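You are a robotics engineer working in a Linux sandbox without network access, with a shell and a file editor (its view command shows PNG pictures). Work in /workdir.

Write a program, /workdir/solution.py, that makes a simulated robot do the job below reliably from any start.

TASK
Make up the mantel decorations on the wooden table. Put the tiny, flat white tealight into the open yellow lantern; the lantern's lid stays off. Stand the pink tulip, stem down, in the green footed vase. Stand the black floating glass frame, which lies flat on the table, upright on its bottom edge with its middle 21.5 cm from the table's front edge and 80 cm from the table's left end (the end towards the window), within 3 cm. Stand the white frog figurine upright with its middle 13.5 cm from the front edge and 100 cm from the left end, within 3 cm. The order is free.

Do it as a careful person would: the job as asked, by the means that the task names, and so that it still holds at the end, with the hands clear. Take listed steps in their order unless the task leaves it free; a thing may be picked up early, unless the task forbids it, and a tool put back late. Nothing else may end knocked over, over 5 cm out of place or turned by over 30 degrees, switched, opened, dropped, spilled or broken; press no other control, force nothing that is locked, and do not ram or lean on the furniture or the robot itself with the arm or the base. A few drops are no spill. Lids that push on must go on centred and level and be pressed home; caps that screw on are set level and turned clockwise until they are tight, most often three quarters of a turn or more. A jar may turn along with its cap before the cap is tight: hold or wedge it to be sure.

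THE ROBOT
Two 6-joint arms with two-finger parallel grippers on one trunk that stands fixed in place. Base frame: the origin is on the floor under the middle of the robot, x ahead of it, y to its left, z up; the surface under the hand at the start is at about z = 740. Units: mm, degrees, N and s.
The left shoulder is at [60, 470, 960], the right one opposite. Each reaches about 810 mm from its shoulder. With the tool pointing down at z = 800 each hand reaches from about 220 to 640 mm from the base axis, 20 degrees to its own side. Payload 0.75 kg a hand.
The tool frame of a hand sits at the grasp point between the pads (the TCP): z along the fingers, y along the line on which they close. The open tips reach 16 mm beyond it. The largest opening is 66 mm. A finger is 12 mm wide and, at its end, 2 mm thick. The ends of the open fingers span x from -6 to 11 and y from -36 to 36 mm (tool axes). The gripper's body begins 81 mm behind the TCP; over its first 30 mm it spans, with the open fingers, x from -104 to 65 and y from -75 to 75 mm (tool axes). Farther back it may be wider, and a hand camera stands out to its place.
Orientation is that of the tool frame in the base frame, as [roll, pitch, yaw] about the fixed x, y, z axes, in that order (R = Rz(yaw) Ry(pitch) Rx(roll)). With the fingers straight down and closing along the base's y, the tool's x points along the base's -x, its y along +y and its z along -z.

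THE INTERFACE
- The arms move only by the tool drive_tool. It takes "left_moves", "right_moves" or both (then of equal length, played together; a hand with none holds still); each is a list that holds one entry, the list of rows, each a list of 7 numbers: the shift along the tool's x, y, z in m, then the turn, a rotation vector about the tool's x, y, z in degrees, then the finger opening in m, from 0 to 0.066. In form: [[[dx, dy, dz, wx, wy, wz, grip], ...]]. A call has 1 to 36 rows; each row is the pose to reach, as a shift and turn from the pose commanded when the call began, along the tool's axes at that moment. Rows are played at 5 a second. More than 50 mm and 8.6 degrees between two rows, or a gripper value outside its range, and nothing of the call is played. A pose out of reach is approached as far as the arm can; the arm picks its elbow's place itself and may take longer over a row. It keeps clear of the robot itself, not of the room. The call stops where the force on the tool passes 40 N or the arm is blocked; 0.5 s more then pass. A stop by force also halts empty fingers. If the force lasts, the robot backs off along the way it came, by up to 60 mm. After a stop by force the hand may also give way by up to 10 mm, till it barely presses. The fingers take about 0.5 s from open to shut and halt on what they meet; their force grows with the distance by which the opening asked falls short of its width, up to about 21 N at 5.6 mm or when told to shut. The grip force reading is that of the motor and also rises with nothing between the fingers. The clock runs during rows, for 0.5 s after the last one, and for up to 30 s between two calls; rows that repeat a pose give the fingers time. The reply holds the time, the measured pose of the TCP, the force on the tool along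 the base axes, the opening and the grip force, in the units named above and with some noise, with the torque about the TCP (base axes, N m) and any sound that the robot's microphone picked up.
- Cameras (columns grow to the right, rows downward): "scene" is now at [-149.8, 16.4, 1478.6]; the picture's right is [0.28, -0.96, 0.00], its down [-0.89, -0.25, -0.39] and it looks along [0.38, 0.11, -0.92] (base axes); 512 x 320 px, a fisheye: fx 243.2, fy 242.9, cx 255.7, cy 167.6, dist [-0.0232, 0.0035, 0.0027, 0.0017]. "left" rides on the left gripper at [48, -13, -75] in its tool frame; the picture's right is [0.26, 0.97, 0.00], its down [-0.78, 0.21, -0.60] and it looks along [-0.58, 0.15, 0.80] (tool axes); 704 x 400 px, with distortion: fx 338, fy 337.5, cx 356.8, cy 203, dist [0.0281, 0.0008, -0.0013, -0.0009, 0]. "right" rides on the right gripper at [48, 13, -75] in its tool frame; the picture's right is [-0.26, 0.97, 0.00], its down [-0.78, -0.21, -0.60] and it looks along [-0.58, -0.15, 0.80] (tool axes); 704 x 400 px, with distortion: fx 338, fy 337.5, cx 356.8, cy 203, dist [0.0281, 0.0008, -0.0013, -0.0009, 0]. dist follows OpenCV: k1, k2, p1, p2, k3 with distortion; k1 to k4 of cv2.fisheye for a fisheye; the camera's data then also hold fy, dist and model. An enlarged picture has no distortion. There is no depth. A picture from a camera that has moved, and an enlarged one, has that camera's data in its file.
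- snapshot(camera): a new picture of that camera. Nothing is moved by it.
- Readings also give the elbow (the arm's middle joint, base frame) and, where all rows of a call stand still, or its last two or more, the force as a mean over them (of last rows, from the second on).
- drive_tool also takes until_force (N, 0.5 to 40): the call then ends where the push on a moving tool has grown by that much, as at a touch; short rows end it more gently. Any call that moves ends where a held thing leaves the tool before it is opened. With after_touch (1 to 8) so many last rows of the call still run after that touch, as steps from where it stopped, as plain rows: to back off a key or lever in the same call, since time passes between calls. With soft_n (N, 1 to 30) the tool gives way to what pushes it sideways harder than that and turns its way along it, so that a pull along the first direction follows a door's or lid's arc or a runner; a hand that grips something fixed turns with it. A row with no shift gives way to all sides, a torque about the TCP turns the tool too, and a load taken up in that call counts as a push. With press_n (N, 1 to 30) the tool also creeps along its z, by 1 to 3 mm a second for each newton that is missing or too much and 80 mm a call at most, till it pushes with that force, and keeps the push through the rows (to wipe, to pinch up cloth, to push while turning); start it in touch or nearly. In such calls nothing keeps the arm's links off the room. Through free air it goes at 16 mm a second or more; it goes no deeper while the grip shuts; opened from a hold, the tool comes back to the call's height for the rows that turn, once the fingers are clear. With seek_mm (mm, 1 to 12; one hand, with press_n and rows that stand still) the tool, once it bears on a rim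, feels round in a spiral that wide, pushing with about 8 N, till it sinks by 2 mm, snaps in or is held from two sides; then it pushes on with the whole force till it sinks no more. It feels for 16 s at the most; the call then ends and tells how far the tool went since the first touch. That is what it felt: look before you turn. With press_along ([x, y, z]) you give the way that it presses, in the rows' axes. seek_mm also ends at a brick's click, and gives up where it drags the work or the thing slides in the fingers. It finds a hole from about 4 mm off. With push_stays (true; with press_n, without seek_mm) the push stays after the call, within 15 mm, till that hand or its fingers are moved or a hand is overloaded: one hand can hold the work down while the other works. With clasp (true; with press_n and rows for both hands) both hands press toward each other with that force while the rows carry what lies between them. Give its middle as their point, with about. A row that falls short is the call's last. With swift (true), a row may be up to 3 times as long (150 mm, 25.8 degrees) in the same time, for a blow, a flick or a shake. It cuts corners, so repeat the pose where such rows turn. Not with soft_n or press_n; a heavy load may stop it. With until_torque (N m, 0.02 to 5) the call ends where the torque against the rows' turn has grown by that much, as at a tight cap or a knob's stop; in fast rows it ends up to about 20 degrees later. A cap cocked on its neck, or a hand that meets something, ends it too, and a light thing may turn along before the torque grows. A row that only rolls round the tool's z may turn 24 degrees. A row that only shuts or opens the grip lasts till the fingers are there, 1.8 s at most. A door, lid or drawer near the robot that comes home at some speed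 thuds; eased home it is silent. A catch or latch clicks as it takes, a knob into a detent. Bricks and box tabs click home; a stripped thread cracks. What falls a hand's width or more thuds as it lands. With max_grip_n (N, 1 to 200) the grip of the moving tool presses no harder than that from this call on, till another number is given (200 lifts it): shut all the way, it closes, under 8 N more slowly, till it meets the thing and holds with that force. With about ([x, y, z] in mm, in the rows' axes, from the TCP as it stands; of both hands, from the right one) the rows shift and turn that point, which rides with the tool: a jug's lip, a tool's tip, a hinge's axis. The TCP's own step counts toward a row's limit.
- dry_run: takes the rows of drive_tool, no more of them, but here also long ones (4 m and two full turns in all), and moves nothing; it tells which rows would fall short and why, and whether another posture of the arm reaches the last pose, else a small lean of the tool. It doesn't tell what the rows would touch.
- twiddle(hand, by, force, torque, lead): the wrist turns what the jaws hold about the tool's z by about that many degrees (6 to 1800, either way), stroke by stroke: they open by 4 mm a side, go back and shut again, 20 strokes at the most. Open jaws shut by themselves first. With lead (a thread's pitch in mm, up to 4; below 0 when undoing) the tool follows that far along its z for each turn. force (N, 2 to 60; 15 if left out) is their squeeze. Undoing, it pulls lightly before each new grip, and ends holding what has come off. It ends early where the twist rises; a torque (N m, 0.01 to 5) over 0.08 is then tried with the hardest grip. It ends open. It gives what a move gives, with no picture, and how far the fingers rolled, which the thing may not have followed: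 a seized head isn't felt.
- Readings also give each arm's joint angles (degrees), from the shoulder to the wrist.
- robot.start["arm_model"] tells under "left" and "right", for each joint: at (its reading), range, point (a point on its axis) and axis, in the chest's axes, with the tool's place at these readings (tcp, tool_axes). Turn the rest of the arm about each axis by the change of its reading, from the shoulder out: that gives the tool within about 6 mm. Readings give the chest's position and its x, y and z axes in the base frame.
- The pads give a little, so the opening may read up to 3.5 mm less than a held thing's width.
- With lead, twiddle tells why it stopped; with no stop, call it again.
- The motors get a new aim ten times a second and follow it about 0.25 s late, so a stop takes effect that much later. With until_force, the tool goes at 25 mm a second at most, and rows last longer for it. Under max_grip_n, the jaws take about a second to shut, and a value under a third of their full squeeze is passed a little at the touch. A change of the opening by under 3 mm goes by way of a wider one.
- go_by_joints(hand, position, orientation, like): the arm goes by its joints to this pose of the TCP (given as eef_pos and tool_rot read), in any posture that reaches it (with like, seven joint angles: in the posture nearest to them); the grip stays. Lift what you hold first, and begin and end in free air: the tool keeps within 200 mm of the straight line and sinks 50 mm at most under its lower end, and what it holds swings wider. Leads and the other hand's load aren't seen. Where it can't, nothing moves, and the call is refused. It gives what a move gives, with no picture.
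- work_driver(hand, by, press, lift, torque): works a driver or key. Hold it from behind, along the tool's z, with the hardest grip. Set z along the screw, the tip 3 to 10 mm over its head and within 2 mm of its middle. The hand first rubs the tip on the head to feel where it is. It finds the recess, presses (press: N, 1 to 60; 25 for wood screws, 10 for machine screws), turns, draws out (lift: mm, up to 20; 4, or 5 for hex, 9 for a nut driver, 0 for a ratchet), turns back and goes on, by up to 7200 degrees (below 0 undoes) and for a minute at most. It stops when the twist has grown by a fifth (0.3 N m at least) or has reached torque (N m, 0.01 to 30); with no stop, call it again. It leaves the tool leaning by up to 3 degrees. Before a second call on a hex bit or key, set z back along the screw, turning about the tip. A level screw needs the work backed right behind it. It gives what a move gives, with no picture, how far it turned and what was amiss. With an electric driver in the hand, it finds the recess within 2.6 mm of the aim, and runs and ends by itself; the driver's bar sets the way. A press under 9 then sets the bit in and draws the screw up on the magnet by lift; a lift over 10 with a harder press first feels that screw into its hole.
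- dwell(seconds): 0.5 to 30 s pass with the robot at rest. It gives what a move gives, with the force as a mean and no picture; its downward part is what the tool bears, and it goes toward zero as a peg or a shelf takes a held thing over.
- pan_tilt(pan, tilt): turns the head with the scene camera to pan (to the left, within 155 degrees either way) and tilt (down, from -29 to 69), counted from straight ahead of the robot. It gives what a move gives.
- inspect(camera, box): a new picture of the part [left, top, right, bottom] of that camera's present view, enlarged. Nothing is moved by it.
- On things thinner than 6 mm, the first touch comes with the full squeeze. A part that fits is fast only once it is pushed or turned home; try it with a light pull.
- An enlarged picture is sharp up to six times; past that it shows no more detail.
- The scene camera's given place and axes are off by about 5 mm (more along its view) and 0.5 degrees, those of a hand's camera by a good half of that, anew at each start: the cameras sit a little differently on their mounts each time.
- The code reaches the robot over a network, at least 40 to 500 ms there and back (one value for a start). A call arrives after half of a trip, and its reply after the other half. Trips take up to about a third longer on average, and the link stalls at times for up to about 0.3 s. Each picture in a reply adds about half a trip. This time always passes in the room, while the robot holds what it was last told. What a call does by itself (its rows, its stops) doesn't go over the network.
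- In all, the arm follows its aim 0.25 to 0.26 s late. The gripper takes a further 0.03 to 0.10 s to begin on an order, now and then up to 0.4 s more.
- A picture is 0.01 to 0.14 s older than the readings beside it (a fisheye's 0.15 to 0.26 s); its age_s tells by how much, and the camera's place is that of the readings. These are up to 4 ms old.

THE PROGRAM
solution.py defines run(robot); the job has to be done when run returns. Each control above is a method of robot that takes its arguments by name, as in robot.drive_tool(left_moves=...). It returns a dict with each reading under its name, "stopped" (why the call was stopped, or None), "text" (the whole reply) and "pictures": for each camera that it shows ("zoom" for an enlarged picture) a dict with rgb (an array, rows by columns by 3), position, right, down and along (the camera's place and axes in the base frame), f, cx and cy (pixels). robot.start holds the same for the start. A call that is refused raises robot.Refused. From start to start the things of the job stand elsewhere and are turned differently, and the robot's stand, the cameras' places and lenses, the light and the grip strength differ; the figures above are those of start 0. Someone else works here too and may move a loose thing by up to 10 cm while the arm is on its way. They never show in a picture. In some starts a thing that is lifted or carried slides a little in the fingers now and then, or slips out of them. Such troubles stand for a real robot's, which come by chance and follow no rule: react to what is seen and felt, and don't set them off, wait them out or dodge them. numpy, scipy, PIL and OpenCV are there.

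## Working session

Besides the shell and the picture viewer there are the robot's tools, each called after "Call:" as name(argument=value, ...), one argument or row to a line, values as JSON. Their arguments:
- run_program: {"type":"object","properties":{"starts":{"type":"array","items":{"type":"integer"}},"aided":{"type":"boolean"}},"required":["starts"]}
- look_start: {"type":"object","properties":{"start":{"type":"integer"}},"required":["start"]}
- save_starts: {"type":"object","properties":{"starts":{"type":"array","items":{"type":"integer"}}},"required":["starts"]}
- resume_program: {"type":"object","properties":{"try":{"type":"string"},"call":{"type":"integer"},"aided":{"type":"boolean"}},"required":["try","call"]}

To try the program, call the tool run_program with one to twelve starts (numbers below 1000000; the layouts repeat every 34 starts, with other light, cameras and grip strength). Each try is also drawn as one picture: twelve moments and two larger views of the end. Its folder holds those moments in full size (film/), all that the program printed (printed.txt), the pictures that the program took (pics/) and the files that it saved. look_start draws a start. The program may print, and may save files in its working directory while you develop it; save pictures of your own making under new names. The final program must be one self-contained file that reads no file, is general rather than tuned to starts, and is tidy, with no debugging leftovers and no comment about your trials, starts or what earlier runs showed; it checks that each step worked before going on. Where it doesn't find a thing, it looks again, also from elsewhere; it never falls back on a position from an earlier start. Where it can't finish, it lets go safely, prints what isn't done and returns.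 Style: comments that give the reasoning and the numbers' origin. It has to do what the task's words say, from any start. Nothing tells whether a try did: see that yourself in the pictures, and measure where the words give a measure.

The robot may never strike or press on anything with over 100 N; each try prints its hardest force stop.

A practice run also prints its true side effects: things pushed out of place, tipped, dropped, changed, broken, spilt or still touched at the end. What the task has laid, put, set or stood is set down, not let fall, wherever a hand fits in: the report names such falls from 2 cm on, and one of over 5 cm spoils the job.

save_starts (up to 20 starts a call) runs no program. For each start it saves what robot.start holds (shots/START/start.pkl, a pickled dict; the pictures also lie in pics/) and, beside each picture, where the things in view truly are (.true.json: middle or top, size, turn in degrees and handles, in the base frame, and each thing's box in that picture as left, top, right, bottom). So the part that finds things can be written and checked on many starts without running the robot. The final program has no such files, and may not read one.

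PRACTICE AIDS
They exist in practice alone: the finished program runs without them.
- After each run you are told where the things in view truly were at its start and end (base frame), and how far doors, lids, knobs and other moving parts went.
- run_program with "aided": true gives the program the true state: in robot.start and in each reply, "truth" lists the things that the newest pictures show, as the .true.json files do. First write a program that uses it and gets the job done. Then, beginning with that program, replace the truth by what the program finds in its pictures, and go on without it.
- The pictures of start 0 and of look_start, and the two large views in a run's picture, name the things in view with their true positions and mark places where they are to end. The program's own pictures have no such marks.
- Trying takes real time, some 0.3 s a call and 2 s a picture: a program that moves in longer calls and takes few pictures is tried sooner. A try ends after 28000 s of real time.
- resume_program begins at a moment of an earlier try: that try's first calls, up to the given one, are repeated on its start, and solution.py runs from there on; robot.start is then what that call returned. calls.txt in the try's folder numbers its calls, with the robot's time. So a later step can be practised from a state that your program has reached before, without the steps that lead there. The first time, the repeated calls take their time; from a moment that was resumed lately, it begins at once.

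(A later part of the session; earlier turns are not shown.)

```bash
cd /workdir && cat src/b_shapes.py src/c_seeing.py
```

```text
# ------------------------------------------------------------------ shapes

def spread_on_sphere(count):
    """Evenly spread unit vectors (a Fibonacci spiral), 3 % long so that their hull fits the ball."""
    z = 1 - (2 * np.arange(count) + 1) / count
    around = np.arange(count) * np.pi * (3 - np.sqrt(5))
    return 1.03 * np.c_[np.sqrt(1 - z ** 2) * np.cos(around), np.sqrt(1 - z ** 2) * np.sin(around), z]


SPHERE = spread_on_sphere(40)
CIRCLE = np.array([rot_z(a)[:, 0] for a in range(0, 360, 10)])


def box(x, y, z):
    """The eight corners of a box with these ranges."""
    return np.array([[a, b, c] for a in x for b in y for c in z], float)


def skin(corners, spacing):
    """Points about `spacing` apart on the faces of a solid whose corners are ordered as in box."""
    grid = corners.reshape(2, 2, 2, 3)
    for axis in range(3):
        near, far = grid.take([0], axis), grid.take([1], axis)
        count = int(np.linalg.norm(far - near, axis=-1).max() / spacing) + 2
        grid = np.concatenate([near + t * (far - near) for t in np.linspace(0, 1, count)], axis)
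    outer = np.ones(grid.shape[:3], bool)
    outer[1:-1, 1:-1, 1:-1] = False
    return grid[outer]


class Shape:
    """A thing's form in its own axes: convex parts, each a colour (or None) and corner points.

    `rests` are its poses on a level surface at the origin. `girth` is half its usual thickness.
    """

    is_round = False

    def __init__(self, parts, rests, girth):
        self.parts, self.rests, self.girth = parts, rests, girth
        self.points = np.concatenate([points for _, points in parts])
        self.reach = lengths(self.points).max()
        self.colours = sorted({colour for colour, _ in parts if colour})
        # About 120 probes inside the coloured parts, shared out by size, serve the coarse search.
        rng = np.random.default_rng(0)
        sizes = np.array([np.sort(np.ptp(p, axis=0))[1:].prod() * bool(c) for c, p in parts])
        self.probes = []
        for (colour, points), count in zip(parts, np.ceil(120 * sizes / sizes.sum()).astype(int)):
            a, b = rng.choice(points, (2, count))
            inner = 0.85 * (a + rng.random((count, 1)) * (b - a)) + 0.15 * points.mean(0)
            self.probes += [(colour, point) for point in inner]


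class Turned(Shape):
    """A shell that is round about z, from its outline of (radius, height) and its wall thickness."""

    is_round = True

    def __init__(self, colour, outline, wall=0.0, bare=0):
        """The first `bare` stretches of the outline do not have the colour."""
        self.outline, self.wall = np.array(outline, float), wall
        self.radius, self.height = self.outline.max(0)
        rings = [CIRCLE * r + UP * z for r, z in self.outline]
        parts = [(colour if n >= bare else None, np.r_[a, b]) for n, (a, b) in enumerate(zip(rings, rings[1:]))]
        super().__init__(parts, [Pose(np.zeros(3))], self.radius)

    def distance(self, points):
        flat = np.c_[np.hypot(points[:, 0], points[:, 1]), points[:, 2]]
        inside = flat[:, 0] < np.interp(flat[:, 1], self.outline[:, 1], self.outline[:, 0])
        return to_segments(flat, self.outline[:-1], self.outline[1:])[0].min(0) - self.wall * inside


class Limbs(Shape):
    """Chains of balls (x, y, z, radius), each chain with a colour and a flattening along z."""

    def __init__(self, chains, rests, girth):
        links = [(colour, flat, a, b) for colour, flat, balls in chains for a, b in zip(balls, balls[1:])]
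        self.starts, self.ends = (np.array([link[n] for link in links], float) for n in (2, 3))
        super().__init__([(colour, np.concatenate([SPHERE * [1, 1, flat] * r + centre for *centre, r in pair]))
                          for colour, flat, *pair in links], rests, girth)

    def distance(self, points):
        gap, along = to_segments(points, self.starts[:, :3], self.ends[:, :3])
        return (gap - self.starts[:, 3:] - along * (self.ends - self.starts)[:, 3:]).min(0)


class PictureFrame(Shape):
    """x runs across, y to the top edge and z out of the face; the origin is the middle."""

    HALF = np.array([83.5, 114.0, 15.5])
    RAIL = 17.0
    GLASS = 1.5   # the front pane's face
    FLAT = Pose(UP * HALF[2], rot_z(-90))
    STANDING = Pose(UP * HALF[1], rot_y(-90) @ rot_z(-90))

    def __init__(self):
        x, y, z = self.HALF
        rails = [box((s * x, s * (x - self.RAIL)), (-y, y), (-z, z)) for s in (1, -1)]
        rails += [box((-x, x), (s * y, s * (y - self.RAIL)), (-z, z)) for s in (1, -1)]
        # The photo's green field lies below its sky: that tells the bottom edge from the top.
        super().__init__([("black", skin(rail, 32)) for rail in rails]
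                         + [("green", box((-48, 48), (-45, 5), (0, 1))), (None, box((-x, x), (-y, y), (0, 1)))],
                         [self.FLAT, self.STANDING], 40)

    def distance(self, points):
        return to_box(points, -self.HALF, self.HALF)


# All sizes are in mm, measured on the things themselves in calibrated pictures.
LANTERN = Turned("yellow", [(52, 0), (55.5, 6), (56, 215)], wall=6)
LID = Turned("yellow", [(57, 0), (57, 10), (44, 36), (15, 55), (15, 80), (0, 96)])
VASE = Turned("green", [(42, 0), (42, 10), (32, 25), (44, 50), (53, 80), (49, 110), (33, 140), (29, 155),
                        (35, 176)], wall=4)
VASE_FLOOR = 25.0   # inside, above the table
TEALIGHT = Turned("white", [(19, 0), (19, 14), (0, 14)], bare=1)   # the metal cup mirrors the wood
FRAME = PictureFrame()

# The origin is the middle of the bloom, and x runs from the stem to it. Lying on its bloom and
# the stem's end, the tulip slopes by 3 degrees.
STEM_END = np.array([-236.0, 2.0, 0.0])
TULIP = Limbs([("green", 1, [(-234, 2, 0, 2.7), (-196, -3.5, 0, 2.7), (-156, -7, 0, 2.7), (-120, -7.7, 0, 2.7),
                             (-80, -5, 0, 2.7), (-24, 0.5, 0, 2.7)]),
               ("green", 0.25, [(-132, -10, 0, 1), (-84, -15, 0, 7), (-35, -22.5, 0, 1)]),
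               ("green", 0.25, [(-110, -4, 0, 1), (-72, 6, 0, 6), (-35, 21, 0, 1)]),
               ("pink", 1, [(-14, 0.5, 0, 10), (-3, 0, 0, 15), (14, 0, 0, 13.5)])],
              [Pose(UP * 15, rot_y(-3) @ rot_x(side)) for side in (0, 180)], 15)

# The origin is on the table under the middle of the frog, which looks along -x.
FROG_HEAD = np.array([8.0, 15.0, 76.0])
FROG = Limbs([("white", 1, [(1, 12, 32, 28), (7, 17, 53, 21), (5, 15, 80, 19)]),
              ("white", 1, [(-2, 27, 88, 7), (-2, 27, 93, 7)]),
              ("white", 1, [(7, 30, 45, 10), (7, 34, 31, 13)]),
              ("white", 1, [(-8, 21, 17, 17), (-17, 51, 13, 12), (-28, 26, 10, 8), (-27, -19, 6, 8)]),
              ("white", 1, [(11, -24, 15, 12), (12, -53, 10, 7), (9, -48, 65, 8), (22, -49, 68, 5)]),
              ("white", 1, [(10, -4, 52, 11), (13, -42, 40, 6)])],
             [Pose(np.zeros(3))], 45)

# A finger's sections as (z, inner face, outer face, half width), the faces counted from the
# half opening; then the gripper's rail, hand camera, side block, motor and wrist. Tool axes.
FINGER_SECTIONS = [(16, 0, 2, 5), (0, 0.5, 8, 10), (-20, 2.5, 17, 17), (-48, 6, 27, 28), (-78, 7, 27, 21)]
FINGER = [np.concatenate([box((-w, w), (inner, outer), [z]) for z, inner, outer, w in pair])
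          for pair in zip(FINGER_SECTIONS, FINGER_SECTIONS[1:])]
GRIPPER = [box((-22, 17), (-76, 76), (-100, -75)), box((17, 62), (-24, 24), (-100, -70)),
           box((-112, -60), (-22, 22), (-135, -95)), box((-60, 15), (-22, 22), (-135, -95)),
           box((-35, 35), (-35, 35), (-215, -135))]
FINGERTIP = 16.0     # beyond the TCP
LINK_RADIUS = 38.0   # of the forearm and the upper arm


def both_fingers(points, opening):
    one = points + [0, opening / 2, 0]
    return [one, one * [1, -1, 1]]


def arm_parts(arm, fingers_only=False):
    """The convex parts of an arm as it stands, in the base frame."""
    elbow, wrist, tcp, axes = chain(arm.side, arm.q)
    tool = Pose(tcp, axes)
    parts = [tool.apply(finger) for part in FINGER for finger in both_fingers(part, arm.width)]
    if not fingers_only:
        joints = [SPHERE * (LINK_RADIUS + 8) + joint for joint in (shoulder(arm.side), elbow, wrist)]
        parts += [tool.apply(part) for part in GRIPPER] + [np.r_[a, b] for a, b in zip(joints, joints[1:])]
    return parts


# ------------------------------------------------------------------ seeing

def silhouette(view, parts, margin=0):
    """The window of a picture that some convex parts (in pixels) cover, and their mask in it."""
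    every = np.concatenate(parts)
    size = np.array(view.rgb.shape[1::-1])
    low = np.clip(np.floor(every.min(0)) - margin, 0, size - 1).astype(int)
    high = np.clip(np.ceil(every.max(0)) + margin + 1, low + 1, size).astype(int)
    mask = np.zeros((high - low)[::-1], np.uint8)
    for part in parts:   # in sixteenths of a pixel
        cv2.fillConvexPoly(mask, cv2.convexHull(np.round((part - low) * 16).astype(np.int32)), 1, cv2.LINE_8, 4)
    return (slice(low[1], high[1]), slice(low[0], high[0])), mask


def cover(view, parts, grow):
    """Mask of the whole picture for convex parts in the base frame, grown by some pixels."""
    covered = np.zeros(view.rgb.shape[:2], np.uint8)
    ahead = [part[view.depth(part) > 5] for part in parts]
    pixels = [view.pixels(part) for part in ahead if len(part) > 2]
    if pixels:
        window, mask = silhouette(view, pixels)
        covered[window] = mask
    return cv2.dilate(covered, np.ones((2 * grow + 1,) * 2, np.uint8)) > 0


def log_colour(rgb):
    """Red over green, green over blue, and brightness, as logarithms: shade changes only the last."""
    r, g, b = cv2.split(np.log(cv2.GaussianBlur(rgb.astype(np.float32), (0, 0), 0.7) + 4))
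    return np.dstack([r - g, g - b, (r + g + b) / 3])


def colour_votes(colour, tone):
    """From -1 (surely not that colour) to 1, for log colours less the wood's.

    Against the wood, yellow is (+0.1, +1.0), green (-0.45, +0.5), pink (+0.65, -0.4) and
    white (-0.18, -0.24) under any light. Each limit lies about half way.
    """
    red, blue, light = cv2.split(tone)
    margins = {"yellow": [(blue - 0.45) / 0.2, (red + 0.27) / 0.08],
               "green": [(-0.25 - red) / 0.1, (blue + 0.05) / 0.1],
               "pink": [(red - 0.3) / 0.15, (-0.12 - blue) / 0.1],
               "white": [(-0.12 - blue) / 0.06, (-0.04 - red) / 0.05, (red + 0.3) / 0.05, (blue + 0.45) / 0.08,
                         (light + 0.8) / 0.2],
               "black": [(-0.65 - light) / 0.25]}[colour]
    return np.clip(np.minimum.reduce(margins), -1, 1)


class Look:
    """A view with its colours told against the table's wood, and the robot's place in it."""

    def __init__(self, view, wood, robot_parts):
        """`wood` is the camera's last log colour of the table, in case this view shows too little."""
        self.view = view
        self.robot = cover(view, robot_parts, 4)
        self.blank = view.rgb.max(2) == 0
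        colours = log_colour(view.rgb)
        red, blue, _ = cv2.split(colours)
        wooden = (abs(red - 0.2) < 0.14) & (abs(blue - 0.25) < 0.13) & ~self.robot
        self.wood = np.median(colours[wooden], axis=0) if wood is None or wooden.mean() > 0.15 else wood
        self.tone = colours - self.wood

    def votes(self, shape, others):
        """A map of votes for each of a shape's colours, with 0 where nothing can be told.

        Other things may hide the shape, and they account for their own colours and for white
        (their gloss). The robot accounts for black and white.
        """
        screens = [(self.robot, ["black"])]
        screens += [(cover(self.view, thing.parts(), 2), thing.shape.colours) for thing in others]
        maps = {}
        for colour in shape.colours:
            votes = maps[colour] = colour_votes(colour, self.tone)
            votes[self.blank] = 0
            for screen, colours in screens:
                votes[screen] = 0 if colour in [*colours, "white"] else np.maximum(votes[screen], 0)
        return maps


class Match(NamedTuple):
    """How a pose fits the pictures."""

    pose: Pose
    score: float    # votes within the outline, in square mm
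    seen: float     # share of the thing that is in sight, in the best view
    purity: float   # share of that which has the right colour
    spill: float    # share of a band round the outline that has the colour too

    @property
    def good(self):
        return self.seen > 0.25 and self.purity > 0.72 and self.spill < 0.3


class Fitter:
    """Fits a shape's outline to the colours in some looks."""

    CELL = 4.0   # of the coarse search, in mm: under the thickness of the tulip's stem

    def __init__(self, shape, looks, others):
        self.shape = shape
        self.sources = [(look.view, look.votes(shape, others)) for look in looks]
        self.cuts = np.cumsum([len(points) for _, points in shape.parts])[:-1]

    def _outlines(self, pose, band=0.0):
        """For each view and colour: the votes near the outline, its mask, and mm per pixel."""
        points = pose.apply(self.shape.points)
        for view, maps in self.sources:
            depth = view.depth(points)
            if depth.min() < 15:   # beside or behind the lens
                continue
            pixel = depth.mean() / view.focal[0]
            parts = np.split(view.pixels(points), self.cuts)
            for colour, votes in maps.items():
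                own = [part for part, (tint, _) in zip(parts, self.shape.parts) if tint == colour]
                window, mask = silhouette(view, own, int(band / pixel))
                yield votes[window], mask, pixel

    def score(self, pose):
        return sum(cv2.mean(votes, mask)[0] * cv2.countNonZero(mask) * pixel ** 2
                   for votes, mask, pixel in self._outlines(pose))

    def judge(self, pose):
        agree, clash, spilt, around = np.full(4, 1e-6)
        for votes, mask, pixel in self._outlines(pose, band=10):
            gap = cv2.distanceTransform(1 - mask, cv2.DIST_L2, 3) * pixel
            inside, band = votes[mask > 0] * pixel ** 2, votes[(gap > 3) & (gap < 10)] * pixel ** 2
            agree += inside[inside > 0].sum()
            clash -= inside[inside < 0].sum()
            spilt += band[band > 0].sum()
            around += np.abs(band).sum()
        seen = 0.0
        for view, maps in self.sources:
            points = pose.apply([point for _, point in self.shape.probes])
            pixels = np.round(view.pixels(points)).astype(int)
            seen = max(seen, np.mean([shown and maps[colour][v, u] != 0 for (colour, _), (u, v), shown
                                      in zip(self.shape.probes, pixels, view.shows(points))]))
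        return Match(pose, agree - clash, seen, agree / (agree + clash), spilt / around)

    def polish(self, pose, moves, about=None, steps=(6, 1.5)):
        """The best pose nearby. Each row of `moves` is a shift and turn worth about 1 mm."""
        def at(x):
            change = x @ moves
            return pose.turned(turn(change[3:]), about).shifted(change[:3])

        x = np.zeros(len(moves))
        for step in steps:   # the small pull towards the start keeps what is not seen from drifting
            x = minimize(lambda x: 0.5 * norm(x) - self.score(at(x)), x, method="Nelder-Mead",
                         options={"initial_simplex": x + np.r_[[0 * x], step * np.eye(len(x))],
                                  "xatol": step / 8, "fatol": np.inf, "maxfev": 50 * len(x)}).x
        return self.judge(at(x))

    def settle(self, pose):
        """Polish a pose by sliding and turning it on the table."""
        moves = np.eye(6)[[0, 1, 5]] * [[1], [1], [np.degrees(1 / self.shape.reach)]]
        return self.polish(pose, moves[:2] if self.shape.is_round else moves)

    def sweep(self, low, high, count=3):
        """Try every resting pose in a stretch of the table, coarsely; the best few, polished."""
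        pad = int(self.shape.reach / self.CELL) + 2
        size = ((high - low) / self.CELL).astype(int)
        cells = (np.mgrid[-pad:size[0] + pad, -pad:size[1] + pad].reshape(2, -1).T) * self.CELL + low
        layers = {}

        def layer(colour, height):
            """Votes on a level plane, less their surroundings', so that wide patches count little."""
            if (colour, height) not in layers:
                points = np.c_[cells, np.full(len(cells), TABLE_Z + height)]
                total = sum(sample(maps[colour], view.pixels(points).reshape(*(size + 2 * pad), 2))
                            * (view.depth(points) > 15).reshape(size + 2 * pad) for view, maps in self.sources)
                wide = cv2.GaussianBlur(np.maximum(total, 0), (0, 0), self.shape.girth / self.CELL)
                layers[colour, height] = total - wide
            return layers[colour, height]

        best, which, tried = np.full(size, -np.inf), np.zeros(size, int), []
        stride = np.degrees(2.5 * self.CELL / self.shape.reach)
        for rest in self.shape.rests:
            for yaw in [0] if self.shape.is_round else np.arange(0, 360, stride):
                pose = Pose(UP * TABLE_Z, rot_z(yaw)) @ rest
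                total = np.zeros(size, np.float32)
                for (colour, _), (x, y, z) in zip(self.shape.probes, pose.apply([p for _, p in self.shape.probes])):
                    i, j = round(x / self.CELL) + pad, round(y / self.CELL) + pad
                    total += layer(colour, 7 * round((z - TABLE_Z) / 7))[i:i + size[0], j:j + size[1]]
                which[total > best] = len(tried)
                best = np.maximum(best, total)
                tried.append(pose)
        matches = []
        while len(matches) < count and best.max() > 0:
            i, j = np.unravel_index(best.argmax(), size)
            matches.append(self.settle(tried[which[i, j]].shifted(at_height(low + self.CELL * np.array([i, j]), 0))))
            best[max(i - 12, 0):i + 13, max(j - 12, 0):j + 13] = 0
        return matches


def first_fall(profile, lasting):
    """Where a log brightness first drops by a sixth within 4 mm and stays down; or None."""
    fall = profile[:-4] - profile[4:]
    for n in np.flatnonzero(fall > 0.17):
        if np.median(profile[max(n - lasting, 0):n + 1]) - np.median(profile[n + 4:n + 4 + lasting]) > 0.17:
            return n + fall[n:n + 5].argmax() + 2
    return None


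def find_table(look):
    """The pose of the table's front left corner (x inwards, y to the left), from a mosaic.

    The top is lit best: its rim, the floor and the wall are darker. The front edge is sought
    outwards in many strips, so that things which stand in a few of them are outvoted.
    """
    red, blue, light = cv2.split(look.tone)
    wooden = (abs(red) < 0.2) & (abs(blue) < 0.18) & (light > -0.5) & ~look.robot
    front = []
    for column in range(200, MAP_SHAPE[1] - 400, 50):
        strip = np.s_[:, column:column + 50]
        rows = np.flatnonzero(wooden[strip].mean(1) > 0.8)
        if len(rows) > 60:
            start = rows[0] + 55   # the rim and the apron under it look less deep than that
            fall = first_fall(np.median(light[strip], axis=1)[start::-1], 20)
            if fall is not None:
                front.append(MAP_ORIGIN + [start - fall, column + 25])
    if len(front) < 6:
        raise Trouble("the table's front edge was not seen")
    front = np.array(front)
    slope = np.median([(a[0] - b[0]) / (a[1] - b[1]) for n, a in enumerate(front) for b in front[:n]])
    # The rim is rounded and turns dark some 8 mm down, which from the head looks 4 mm nearer.
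    edge = Pose(np.array([np.median(front[:, 0] - slope * front[:, 1]) + 4, 0, TABLE_Z]),
                rot_z(-np.degrees(np.arctan(slope))))
    band = look.view.pixels(edge.apply(np.mgrid[12:45, :940, :1].reshape(3, -1).T)).reshape(33, 940, 2)
    end = first_fall(np.percentile(sample(np.where(wooden, light, np.float32(-1)), band), 80, axis=0), 90)
    if end is None:
        raise Trouble("the table's left end was not seen")
    return edge @ Pose(np.array([0.0, end, 0]))


class Thing:
    def __init__(self, name, shape):
        self.name, self.shape = name, shape
        self.pose = None      # None while its place is not known
        self.seen = False     # whether the last look at it bore the pose out
        self.resting = True   # on the table; if not, a step of the job has set the pose

    def parts(self):
        return [self.pose.apply(points) for _, points in self.shape.parts]

    def points(self):
        return self.pose.apply(self.shape.points)


class Scene:
    """Where the table and the things are, kept up to date by looking."""

    def __init__(self, eyes):
        self.eyes, self.arms = eyes, eyes.arms
        self.wood = {}
        # The big ones come first: once placed, they account for their pixels.
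        self.things = [Thing("lantern", LANTERN), Thing("lid", LID), Thing("vase", VASE), Thing("frame", FRAME),
                       Thing("frog", FROG), Thing("tulip", TULIP), Thing("tealight", TEALIGHT)]
        self.lantern, _, self.vase, self.frame, self.frog, self.tulip, self.tealight = self.things
        first = self.by_head(mosaic(eyes.tiles))
        self.table = find_table(first)
        for thing in self.things:
            self.update(thing, [first])

    def _look(self, camera, view, robot_parts):
        look = Look(view, self.wood.get(camera), robot_parts)
        self.wood[camera] = look.wood
        return look

    def by_head(self, view):
        return self._look("scene", view, [part for arm in self.arms.values() for part in arm_parts(arm)])

    def by_hand(self, arm):
        return self._look(arm.side, self.eyes.hand(arm), arm_parts(arm, fingers_only=True))

    def on_table(self, depth, from_left):
        return self.table.apply([depth, -from_left, 0])

    def known(self):
        return [thing for thing in self.things if thing.pose is not None]

    def fitter(self, thing, looks):
        return Fitter(thing.shape, looks, [other for other in self.known() if other is not thing])

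    def update(self, thing, looks):
        """Find a thing on the table in these looks, first where it was, then anywhere."""
        fitter = self.fitter(thing, looks)
        match = None if thing.pose is None else fitter.settle(thing.pose)
        if match is None or not (match.good and match.purity > 0.82):
            corners = np.array([self.on_table(-10, 1600), self.on_table(430, 0)])[:, :2]
            found = [m for m in fitter.sweep(corners.min(0), corners.max(0)) + [match] if m and m.good]
            match = max(found, key=lambda m: m.score * (1 - 2 * m.spill), default=match)
        thing.seen = match is not None and match.good
        if thing.seen:
            thing.pose = match.pose
        elif match is not None and match.seen > 0.4 and match.purity < 0.5:
            thing.pose = None   # its place is in sight and empty

    def look_round(self, points, arm=None):
        """Look at some points and the things near them, by the head and perhaps by a hand."""
        points = np.atleast_2d(points)
        near = [thing for thing in self.known() if thing.resting
                and np.linalg.norm((points - thing.pose.position)[:, :2], axis=1).min() < 300]
        shown = np.concatenate([points] + [thing.points() for thing in near])
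        looks = [self.by_head(self.eyes.zoom(np.r_[shown + [50, 50, 0], shown - [50, 50, 0]]))]
        looks += [self.by_hand(arm)] if arm else []
        for thing in self.things:
            if thing in near or thing.pose is None:
                self.update(thing, looks)
        return looks

    def look_everywhere(self):
        looks = [self.by_head(mosaic(self.eyes.scan((660, 340))))]
        for thing in self.things:
            if thing.resting:
                self.update(thing, looks)

    def places(self):
        return {thing: thing.points() for thing in self.known() if thing.resting}

    def shift_since(self, places):
        """The most that any thing has moved from those places; infinite if one came or went."""
        now = self.places()
        if set(now) != set(places):
            return np.inf
        return max(np.linalg.norm(now[thing] - places[thing], axis=1).max() for thing in now)
```

```bash
cd /workdir && cat src/d_room.py src/e_plans.py
```

```text
# ---------------------------------------------------------------- planning

# The back of the table belongs to other things, which the cameras do not follow. These boxes
# keep the hands off them: (mm from the front edge), (mm from the left end), height.
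KEEP_OUT = [((294, 900), (450, 508), 88),       # cream candle
            ((315, 900), (330, 490), 122),      # green candle, and both flames
            ((305, 900), (0, 260), 160),        # clock
            ((340, 900), (1050, 1250), 235),    # wooden frame
            ((270, 900), (1280, 1800), 40),     # sponge
            ((410, 900), (1480, 1800), 150),    # printer
            ((480, 900), (0, 1800), 250),       # bottle and photo stand
            ((600, 900), (0, 1800), 1500),      # shelf
            ((-600, 900), (-600, -200), 1500)]  # wall with the window
ROOMY = 18.0      # a gap that needs no bettering: the hand strays by a few mm when it goes slowly
TIGHT = 3.0       # the least gap that is accepted
OPEN_AIR = 45.0   # from this gap on, the hand may swing and go fast
FINGER_SKIN = np.unique(np.concatenate([skin(part, 11) for part in FINGER]).round(), axis=0)
GRIPPER_SKIN = np.concatenate([skin(part, 18) for part in GRIPPER])


class Way(NamedTuple):
    """A straight way between a pose of the tool and open air."""

    pose: Pose
    direction: np.ndarray   # outwards
    path: list              # joint angles, from the pose outwards
    gap: float
    merit: float


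class Mover:
    """Plans for one arm, with its fingers at an opening and perhaps a held thing's points."""

    def __init__(self, scene, side, opening, spared=(), load=None):
        """Close in, the table and the `spared` things may be touched: by the load if there is one."""
        self.scene, self.side, self.spared = scene, side, spared
        self.body = np.concatenate([*both_fingers(FINGER_SKIN, opening), GRIPPER_SKIN])
        self.first_free = 0 if load is None else 10 + len(self.body)   # of the points in `gaps`
        if load is not None:
            self.body = np.concatenate([self.body, load])
        self.obstacles = [thing for thing in scene.known() if thing.resting or thing is scene.tulip and load is None]

    def gaps(self, q):
        """The least distances (mm, up to 60) of arm and load: to what they must not touch, and to all."""
        elbow, wrist, tcp, axes = chain(self.side, q)
        links = elbow + np.outer(np.arange(10) / 9, wrist - elbow)
        points = np.concatenate([links, Pose(tcp, axes).apply(self.body)])
        radii = np.r_[[LINK_RADIUS] * 10, np.zeros(len(self.body))]
        hard, soft = [60.0], [(points[:, 2] - radii).min() - TABLE_Z]
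        for thing in self.obstacles:
            near = np.flatnonzero(lengths(points - thing.pose.position) - radii < thing.shape.reach + 60)
            if len(near):
                gap = thing.shape.distance(thing.pose.local(points[near])) - radii[near]
                soft.append(gap.min())
                hard.append(gap[near < self.first_free].min(initial=60) if thing in self.spared else gap.min())
        on_table = self.scene.table.local(points) * [1, -1, 1]
        extent = np.array([(min(column) - 100, max(column) + 100) for column in on_table[::8].T.tolist()]).T
        for depth, from_left, height in KEEP_OUT:
            low, high = np.array([depth, from_left, (-100, height)], float).T
            if np.all(low < extent[1]) and np.all(high > extent[0]):
                hard.append((to_box(on_table, low, high) - radii).min())
        # The robot itself: upper arm, forearm, both pedestals and the head's mast. Its own
        # parts move together, so half the gap will do.
        posts = np.array([shoulder("left"), shoulder("right"), (-170, 0, 1500)])
        gap = to_segments(points[10:][self.body[:, 2] > -135][::2], np.array([elbow, elbow, *posts]),
                          np.array([shoulder(self.side), wrist, *posts * [1, 1, 0]]))[0]
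        hard.append(2 * (gap.min(1) - [60, 40, 90, 90, 90]).min())
        return min(hard), min(hard + soft)

    def out_from(self, q, direction):
        """The straight way from the joint angles q towards open air, as far as the arm reaches."""
        start = Pose(*forward(self.side, q))
        path, (gap, free) = [q], self.gaps(q)
        while free < OPEN_AIR and len(path) < 30:
            step = straight(self.side, path[-1], *start.shifted(direction * 14 * len(path)))
            if step is None:
                break
            path.append(step[-1])
            here, free = self.gaps(step[-1])
            gap = min(gap, here)
        return Way(start, direction, path, gap, min(gap, ROOMY) - (OPEN_AIR - min(free, OPEN_AIR)) / 3)

    def best_out(self, q, directions=None):
        """Of the ways out, the best: upwards, back along the fingers, or up towards the shoulder."""
        tcp, axes = forward(self.side, q)
        homewards = unit((shoulder(self.side) - tcp) * [1, 1, 0])
        best = None
        for direction in directions or (UP, -axes[:, 2], unit(UP + 0.4 * homewards)):
            way = self.out_from(q, direction)
            if best is None or way.merit > best.merit + 0.5:
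                best = way
            if best.merit >= min(self.gaps(q)[0], ROOMY) - 0.5:
                break
        return best

    def best_way(self, options, directions=None):
        """The best way to any of the (tool pose, cost in mm of gap) on offer; None if all are too tight."""
        ranked = []
        for pose, cost in options:
            q = inverse(self.side, *pose, PARK)
            if q is not None:
                gap, cost = self.gaps(q)[0], cost + posture_cost(q)
                if gap >= TIGHT:
                    ranked.append((min(gap, ROOMY) - cost, cost, q))
        best = None
        for bound, cost, q in sorted(ranked, key=lambda entry: -entry[0]):
            if best is not None and bound <= best.merit:
                break
            way = self.best_out(q, directions)
            if way.gap >= TIGHT and (best is None or way.merit - cost > best.merit):
                best = way._replace(merit=way.merit - cost)
        return best

    def trace(self, q, poses):
        """The joint path from q straight through some tool poses, and its least gap; or None."""
        path = [q]
        for pose in poses:
            step = straight(self.side, path[-1], *pose)
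            if step is None:
                return None
            path += step
        return path, min(self.gaps(q)[0] for q in path)

    def route(self, start, goal):
        """A joint path through open air: direct, with the arm raised, or by a detour."""
        need = min(28.0, self.gaps(start)[1] - 2, self.gaps(goal)[1] - 2)
        rng = np.random.default_rng(0)
        lift = np.array([0, -1.0, 0, 0, 0, 0])   # at the shoulder: up and back
        detours = [[start + a * lift, goal + b * lift] for a, b in
                   ((0, 0), (10, 0), (0, 10), (10, 10), (25, 10), (10, 25), (25, 25))]
        detours += [[start + a * lift, PARK, goal + a * lift] for a in (0, 10, 25)]
        detours += [[start + a * lift, (start + goal) / 2 + 15 * lift + rng.normal(0, 25, 6), goal + b * lift]
                    for a, b in rng.choice([0, 10, 25], (200, 2))]
        for detour in detours:
            stops = [start, *np.clip(detour, JOINT_RANGE[:, 0] + 5, JOINT_RANGE[:, 1] - 5), goal]
            path = [q for a, b in zip(stops, stops[1:]) for q in joint_line(a, b, 2.0)]
            if all(self.gaps(q)[1] >= need for q in path[4::5] + path):
                return path
        raise Trouble(f"the {self.side} arm finds no free route")


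def posture_cost(q):
    """In mm of gap: for a twisted wrist, a joint near its stop, and a straight elbow or wrist."""
    to_stop = np.minimum(q - JOINT_RANGE[:, 0], JOINT_RANGE[:, 1] - q).min()
    return (0.012 * np.abs(q[3:] - [0, 50, 0]).sum() + 0.5 * max(0, 14 - to_stop)
            + 0.3 * max(0, 40 - q[2]) + 0.3 * max(0, 20 - abs(q[4])))


# The task's places: mm from the front edge and from the left end.
FRAME_PLACE = (215, 800)
FROG_PLACE = (135, 1000)


class Pick(NamedTuple):
    """How to take a thing up."""

    side: str
    grasp: Pose      # of the tool, in the thing's frame
    opening: float   # to come in with
    way: Way
    merit: float


def sides_by_nearness(thing):
    return sorted(MIRROR, key=lambda side: norm(shoulder(side) - thing.pose.position))


def choose_pick(scene, thing, opening, grasp_sets, placing):
    """The pick with the most room both for taking a thing and for what follows.

    `grasp_sets` holds (cost, grasps), cheapest first; the grasps of a set are alike for what
    follows, and placing(side, pick) gives the merit of that, or None.
    """
    # Where the thing lies close to another, no way of placing it has more room than that.
    hope = min([ROOMY] + [other.shape.distance(other.pose.local(thing.points())).min()
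                          for other in scene.known() if other is not thing]) - 2
    best = None
    for rank, side in enumerate(sides_by_nearness(thing)):
        mover = Mover(scene, side, opening, [thing])
        for cost, grasps in grasp_sets:
            cost += 4 * rank
            if best is not None and ROOMY - 2 + hope - cost <= best.merit:
                break
            way = mover.best_way([(thing.pose @ grasp, 0) for grasp in grasps])
            if way is None or best is not None and way.merit + hope - cost <= best.merit:
                continue
            pick = Pick(side, thing.pose.inverse() @ way.pose, opening, way, way.merit - cost)
            merit = placing(pick)
            if merit is not None and (best is None or pick.merit + merit > best.merit):
                best = pick._replace(merit=pick.merit + merit)
    if best is None:
        raise Trouble(f"no hand has room to take the {thing.name} to its place")
    return best


def carrier(scene, side, thing, grasp, width, spared=()):
    """The planner for an arm that holds a thing."""
    mover = Mover(scene, side, width, spared, grasp.local(thing.shape.points[::3]))
    mover.obstacles = [other for other in mover.obstacles if other is not thing]
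    return mover


def pinch(tips, axes):
    """The tool's pose with its fingertips' middle at a point."""
    return Pose(np.asarray(tips, float) - FINGERTIP * axes[:, 2], axes)


def corner_dip(lean):
    """How far a leaning fingertip's corner reaches past its middle; it is 10 to 12 mm wide."""
    return 6 * abs(np.sin(np.radians(lean)))


def tealight_pick(scene):
    """From above with the tips 3 mm off the table. A lean at the pick is the lean at the lantern."""
    grasp_sets = [(0.12 * abs(lean), [pinch(UP * (3 + corner_dip(lean)), rot_z(yaw) @ rot_y(lean) @ DOWN)
                                      for yaw in range(0, 360, 15)])
                  for lean in (0, 10, -10, 20, -20, 30, -30)]

    def placing(pick):
        way = tealight_drop(scene, pick.side, pick.grasp)
        return way and way.merit

    return choose_pick(scene, scene.tealight, 56, grasp_sets, placing)


def tealight_drop(scene, side, grasp):
    """The hand does not fit into the lantern: the tealight goes level, as deep as the fingers go."""
    rim = scene.lantern.pose.position + UP * LANTERN.height
    options = [(Pose(rim - UP * depth, rot_z(spin)) @ grasp, 0.45 * (25 - depth))
               for depth in (25, 15, 5) for spin in range(0, 360, 15)]
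    return carrier(scene, side, scene.tealight, grasp, 2 * TEALIGHT.radius + 6).best_way(options)


def tulip_pick(scene):
    """By the bloom: the stem below the leaves goes deep into the vase, and above them it is too short."""
    level = scene.tulip.pose.axes.T @ rot_z(heading(scene.tulip.pose.axes[:, 0]))
    grasp_sets = [(0.1 * abs(lean) + 0.3 * abs(roll), [Pose(np.zeros(3), level) @ Pose(UP * 4, axes)])
                  for lean in (0, 10, -10, 20, -20, 30) for roll in (0, 10, -10) for flip in (0, 180)
                  for axes in [rot_x(roll) @ rot_y(-lean) @ rot_z(flip) @ DOWN]]

    def placing(pick):
        way = tulip_insertion(scene, pick.side, pick.grasp)
        return way and way.merit

    return choose_pick(scene, scene.tulip, 50, sorted(grasp_sets, key=lambda entry: entry[0]), placing)


def tulip_insertion(scene, side, grasp):
    """Straight down till the stem's end is 2 mm over the vase's floor, the leaves centred in the neck."""
    floor = scene.vase.pose.position + UP * (VASE_FLOOR + 2)
    upright = Pose(np.array([0, 5, -STEM_END[0]]), rot_y(-90))
    releaser = Mover(scene, side, WIDE, [scene.tulip])
    sight = unit((floor - scene.eyes.whole.position) * [1, 1, 0])
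    options = []
    for spin in range(0, 360, 10):
        pose = Pose(floor, rot_z(spin)) @ upright @ grasp
        q = inverse(side, *pose, PARK)
        back = None if q is None else releaser.trace(q, [backed_off(pose, 70)])
        if back is not None and back[1] >= TIGHT:
            hiding = max(0, pose.axes[:, 2] @ sight - 0.75)   # the hand between the head and the stem
            options.append((pose, max(0, ROOMY - back[1]) + 20 * hiding))
    return carrier(scene, side, scene.tulip, grasp, 30, [scene.vase]).best_way(options, [UP])


def backed_off(pose, distance):
    return pose.shifted(-distance * pose.axes[:, 2])


def frame_pick(scene):
    """The top rail is pinched from the face's side, with one fingertip 2 mm off the glass."""
    x, y, _ = FRAME.HALF
    grasp_sets = [(0.1 * abs(lean) + 0.15 * abs(aside),
                   [pinch((aside, y - FRAME.RAIL / 2, FRAME.GLASS + 2 + corner_dip(lean)),
                          rot_y(lean) @ rot_z(flip) @ DOWN)])
                  for lean in (0, 10, -10, 20, -20, 30, -30) for aside in (0, 25, -25) for flip in (0, 180)]

    def placing(pick):
        carry = frame_carry(scene, pick.side, pick.grasp, pick.way.path[0], scene.frame.pose)
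        return carry and carry.merit

    return choose_pick(scene, scene.frame, 40, sorted(grasp_sets, key=lambda entry: entry[0]), placing)


class Carry(NamedTuple):
    """A low way for a held thing to just above its place, where it is to end, and the merit."""

    path: list
    goal: Pose
    merit: float


def best_carry(scene, side, thing, grasp, width, opening, q, options):
    """The best of (the thing's poses on its way, its goal, cost), which come cheapest first."""
    holder, releaser = carrier(scene, side, thing, grasp, width), Mover(scene, side, opening, [thing])
    best, hope = None, min(holder.gaps(q)[0], ROOMY) - 3
    for poses, goal, cost in options:
        if best is not None and hope - cost <= best.merit:
            break
        there = holder.trace(q, [pose @ grasp for pose in poses])
        if there is None or there[1] < TIGHT:
            continue
        away = releaser.trace(there[0][-1], [goal @ grasp, backed_off(goal @ grasp, 50)])
        if away is not None and away[1] >= TIGHT:
            merit = min(there[1], away[1], ROOMY) - cost - max(posture_cost(q) for q in there[0][::3])
            if best is None or merit > best.merit:
                best = Carry(there[0], goal, merit)
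    return best


def frame_carry(scene, side, grasp, q, start):
    """Raise the frame about its bottom edge, then take it to its place 6 mm above the table.

    Held by one rail, the frame can hang but not stick out level, so its bottom edge stays on
    the table up to 60 degrees. It slides along its own length only: a sideways drag would turn
    it in the fingers. Sliding keeps the wrist, which ends 22 cm before it, clear of the robot.
    """
    place = scene.on_table(*FRAME_PLACE)
    across, top = start.axes[:, 0], start.axes[:, 1]
    edge = start.apply(-FRAME.HALF * [0, 1, 1])
    ahead = np.cross(UP, across)
    raised = angle_between(ahead, top)
    wanted = float(np.clip((place - edge) @ ahead + FRAME.HALF[2], 0, 200)) * (raised < 60)
    options = []
    for slide in {wanted, wanted * 0.6, wanted * 0.3}:
        rise = [start.turned(turn(across * (90 - raised) * t), edge)
                .shifted(ahead * slide * t + UP * 6 * np.clip(3 * t - 2, 0, 1)) for t in np.arange(1, 10) / 9]
        for swing in (0, 15, -15, 30, -30):
            goal = Pose(place, scene.table.axes @ rot_z(swing)) @ FRAME.STANDING
            for height, cost in ((6, 0), (130, 8)):   # the second passes over the frog
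                over = [pose.shifted(UP * (TABLE_Z + FRAME.HALF[1] + height - pose.position[2]))
                        for pose in (rise[-1], goal)]
                options.append((rise + over + [goal.shifted(UP * 6)], goal,
                                cost + 0.25 * abs(swing) + 0.03 * (wanted - slide)))
    return best_carry(scene, side, scene.frame, grasp, FRAME.RAIL, 40, q, sorted(options, key=lambda o: o[2]))


def frog_pick(scene):
    """By the head, from its face to its back, which is over its centre of mass."""
    grasp_sets = [(0.15 * abs(lean) + 0.2 * abs(twist),
                   [Pose(FROG_HEAD, rot_z(twist) @ rot_x(lean) @ rot_z(flip) @ DOWN)])
                  for lean in (0, 15, -15, 30, -30) for twist in (0, 20, -20) for flip in (90, -90)]

    def placing(pick):
        carry = frog_carry(scene, pick.side, pick.grasp, pick.way.path[0], scene.frog.pose)
        return carry and carry.merit

    return choose_pick(scene, scene.frog, WIDE, sorted(grasp_sets, key=lambda entry: entry[0]), placing)


def frog_carry(scene, side, grasp, q, start):
    """Low over the table where the way is free, to end facing the front."""
    place = scene.on_table(*FROG_PLACE)
    options = []
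    for yaw in {0, 30, -30, round(heading(scene.table.axes.T @ start.axes[:, 0]), -1)}:
        goal = Pose(place, scene.table.axes @ rot_z(yaw))
        for height in (15, 60, 130, 260):
            over = [Pose(at_height(pose.position, TABLE_Z + height), pose.axes) for pose in (start, goal)]
            options.append((over + [goal.shifted(UP * 15)], goal, 0.04 * abs(yaw) + 0.08 * (height - 15)))
    return best_carry(scene, side, scene.frog, grasp, 40, WIDE, q, sorted(options, key=lambda o: o[2]))
```

```bash
cd /workdir && cat dev/common.py dev/off.py dev/plan_all.py; cat tab.py; ls runs
```

```text
import pickle, time, sys
np.set_printoptions(linewidth=200,suppress=True,precision=1)
def setup(robot, sides=('left','right')):
    arms={s:Arm(robot,s) for s in MIRROR}
    for a in arms.values():
        a.anchor(); a.follow(joint_line(a.q,PARK))
    eyes=Eyes(robot,arms); eyes.survey()
    for s in sides:
        a=arms[s]
        for tcp,lean,spin in SIGHTS[s]:
            q=inverse(s,np.array(tcp,float),turn(lean)@rot_z(spin)@DOWN,a.q)
            if q is None: print('no ik',tcp); continue
            a.follow(joint_line(a.q,q))
            ok=eyes.sight(a,eyes.hand(a))
            if not ok: print('no sight',s,tcp)
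        a.follow(joint_line(a.q,PARK))
    print('rms',eyes.calibrate(),'head',eyes.error,[(a.zero,a.mount,a.drift) for a in arms.values()])
    return arms,eyes
def truth(robot):
    r=robot.snapshot(camera='scene'); return {t['name']:t for t in r.get('truth',[])}
def show(robot,*names):
    T=truth(robot)
    for n in T:
        if any(k in n for k in names): print('   T',n,T[n].get('centre'),'yaw',T[n]['yaw'],'tilt',T[n].get('tilt'),T[n].get('foot_top_z'))
    return T
def goto(a,tcp,R):
    q=inverse(a.side,np.array(tcp,float),R,a.q); a.follow(joint_line(a.q,q))
def vd(v): return dict(v.__dict__)
import sys,pickle,glob,os
exec(open('/workdir/src/a_core.py').read())
for f in sorted(glob.glob('/workdir/src/[b-y]_*.py')): exec(compile(open(f).read(),f,'exec'))
np.set_printoptions(linewidth=200,suppress=True,precision=1)
def mk(d):
    v=View.__new__(View); v.__dict__.update(d); return v
def mont(ims,cols):
    h=max(i.shape[0] for i in ims); w=max(i.shape[1] for i in ims)
    rows=(len(ims)+cols-1)//cols
    M=np.zeros((rows*h,cols*w,3),np.uint8)
    for i,im in enumerate(ims): M[i//cols*h:i//cols*h+im.shape[0],i%cols*w:i%cols*w+im.shape[1]]=im
    return M
def save(name,im): cv2.imwrite('/workdir/pics/'+name+'.png',np.ascontiguousarray(im[:,:,::-1]))
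def plane(v,O,A,B,ra,rb,s=2.5,grid=20,gamma=1.0):
    a=np.arange(ra[0],ra[1],1/s); b=np.arange(rb[0],rb[1],1/s)
    P=O+a[None,:,None]*A+b[:,None,None]*B
    im=sample(v.rgb,v.pixels(P.reshape(-1,3)).reshape(len(b),len(a),2))
    im=((im/255.)**gamma*255).astype(np.uint8); o=im.copy()
    for x in range(int(np.ceil(ra[0]/grid))*grid,ra[1],grid):
        c=int((x-ra[0])*s); cv2.line(o,(c,0),(c,len(b)),(255,0,0) if x==0 else (0,255,255),1)
    for x in range(int(np.ceil(rb[0]/grid))*grid,rb[1],grid):
        c=int((x-rb[0])*s); cv2.line(o,(0,c),(len(a),c),(255,0,0) if x==0 else (0,255,255),1)
    im=cv2.addWeighted(im,0.65,o,0.35,0)
    for x in range(int(np.ceil(ra[0]/grid))*grid,ra[1],grid): cv2.putText(im,str(x),(int((x-ra[0])*s)+1,10),0,0.35,(255,255,0))
    for x in range(int(np.ceil(rb[0]/grid))*grid,rb[1],grid): cv2.putText(im,str(x),(0,int((x-rb[0])*s)-1),0,0.35,(255,255,0))
    return im
exec(open('/workdir/dev/off.py').read())
import json,time
class FakeEyes:
    class whole: position=np.array([-133,0,1492.])
def scene_of(s):
    th={}
    for c in ['scene','left','right']:
        for t in json.load(open(f'/workdir/shots/{s}/pics/000_{c}.true.json'))['things']: th.setdefault(t['name'],t)
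    t=th['framing table']; t=np.array(t.get('top',t.get('centre')),float)
    S=Scene.__new__(Scene); S.eyes=FakeEyes
    S.things=[Thing("lantern", LANTERN), Thing("lid", LID), Thing("vase", VASE), Thing("frame", FRAME),Thing("frog", FROG), Thing("tulip", TULIP), Thing("tealight", TEALIGHT)]
    S.lantern,lid,S.vase,S.frame,S.frog,S.tulip,S.tealight=S.things
    S.table=Pose(t+[-320,900,0])
    P=lambda n:Pose(at_height(th[n]['centre'],740))
    S.lantern.pose=P('ceramic lantern');S.vase.pose=P('footed vase');S.tealight.pose=P('tealight');S.frog.pose=P('frog figurine')
    lid.pose=Pose(t+[-175,755,0]); S.frame.pose=Pose(t+[-171,-30,0])@FRAME.FLAT
    S.tulip.pose=Pose(t+[-159+105,411,0])@TULIP.rests[0]
    return S
def desc(w): 
    z=w.pose.axes[:,2]
    return f"gap {w.gap:.0f} m {w.merit:.0f} tilt {angle_between(z,-UP):.0f} hd {heading(z):.0f} xh {heading(w.pose.axes[:,0]):.0f} z {w.pose.position[2]:.0f} dir {angle_between(w.direction,UP):.0f} n{len(w.path)} q {np.round(w.path[0]).astype(int).tolist()}"
def plan(s):
    S=scene_of(s); print('START',s)
    for name,th,pk in (('teal',S.tealight,tealight_pick),('tulip',S.tulip,tulip_pick),('frame',S.frame,frame_pick),('frog',S.frog,frog_pick)):
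        t=time.time()
        try:
            p=pk(S); t1=time.time()-t
            print(f'  {name} {p.side} {t1:.1f}s',desc(p.way))
            r=Mover(S,p.side,p.opening).route(PARK,p.way.path[-1])
            if name in('teal','tulip'):
                w=(tealight_drop if name=='teal' else tulip_insertion)(S,p.side,p.grasp)
                c=carrier(S,p.side,th,p.grasp,36 if name=='teal' else 30); o=c.best_out(p.way.path[0])
                r2=c.route(o.path[-1],w.path[-1])
                print('       put',desc(w),'| lift gap %.0f n%d'%(o.gap,len(o.path)),'routes',len(r),len(r2))
                th.resting=False; th.pose=w.pose@p.grasp.inverse() if name=='tulip' else S.lantern.pose
            else:
                c=(frame_carry if name=='frame' else frog_carry)(S,p.side,p.grasp,p.way.path[0],th.pose)
                P=np.array(c.path); th.pose=c.goal
                print('       carry m %.0f'%c.merit,'yaw',round(heading(c.goal.axes[:,0])),'zmax %.0f'%max(forward(p.side,q)[0][2] for q in P),'q',np.round(P[-1]).astype(int).tolist(),'min|q5| %.0f'%abs(P[:,4]).min(),'route',len(r))
        except Trouble as e: print('  ',name,'TROUBLE',e)
if __name__=='__main__':
    for s in map(int,sys.argv[1:]): plan(s)
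import json,pickle,glob
import numpy as np
for s in range(40):
    th={}
    for c in ['scene','left','right']:
        for t in json.load(open(f'shots/{s}/pics/000_{c}.true.json'))['things']:
            th[t['name']]=t
    d=pickle.load(open(f'shots/{s}/start.pkl','rb'))
    o=f'{s:2d} '
    for n in ['framing table','tealight','ceramic lantern','silk tulip','footed vase','floating frame','frog figurine']:
        if n in th:
            t=th[n]; c=t.get('centre',t.get('top'))
            o+=f"|{n.split()[-1][:4]} {c[0]:.0f},{c[1]:.0f},{c[2]:.0f} y{t['yaw']:.0f} "
        else: o+='|'+n+' none '
    print(o)
    print('     ',[ (n[:8],th[n]['size'],th[n].get('tilt')) for n in th if n in ['framing table','tealight','ceramic lantern','silk tulip','footed vase','floating frame','frog figurine']], set(th)-set(['framing table','tealight','ceramic lantern','silk tulip','footed vase','floating frame','frog figurine','glazed poppy photo','floating frame pane'])) if s<4 else None
002_start1
004_start0
005_start0
006_start0
006_start1
007_start0
007_start7
008_start0
009_start0
010_start0
011_start0
```

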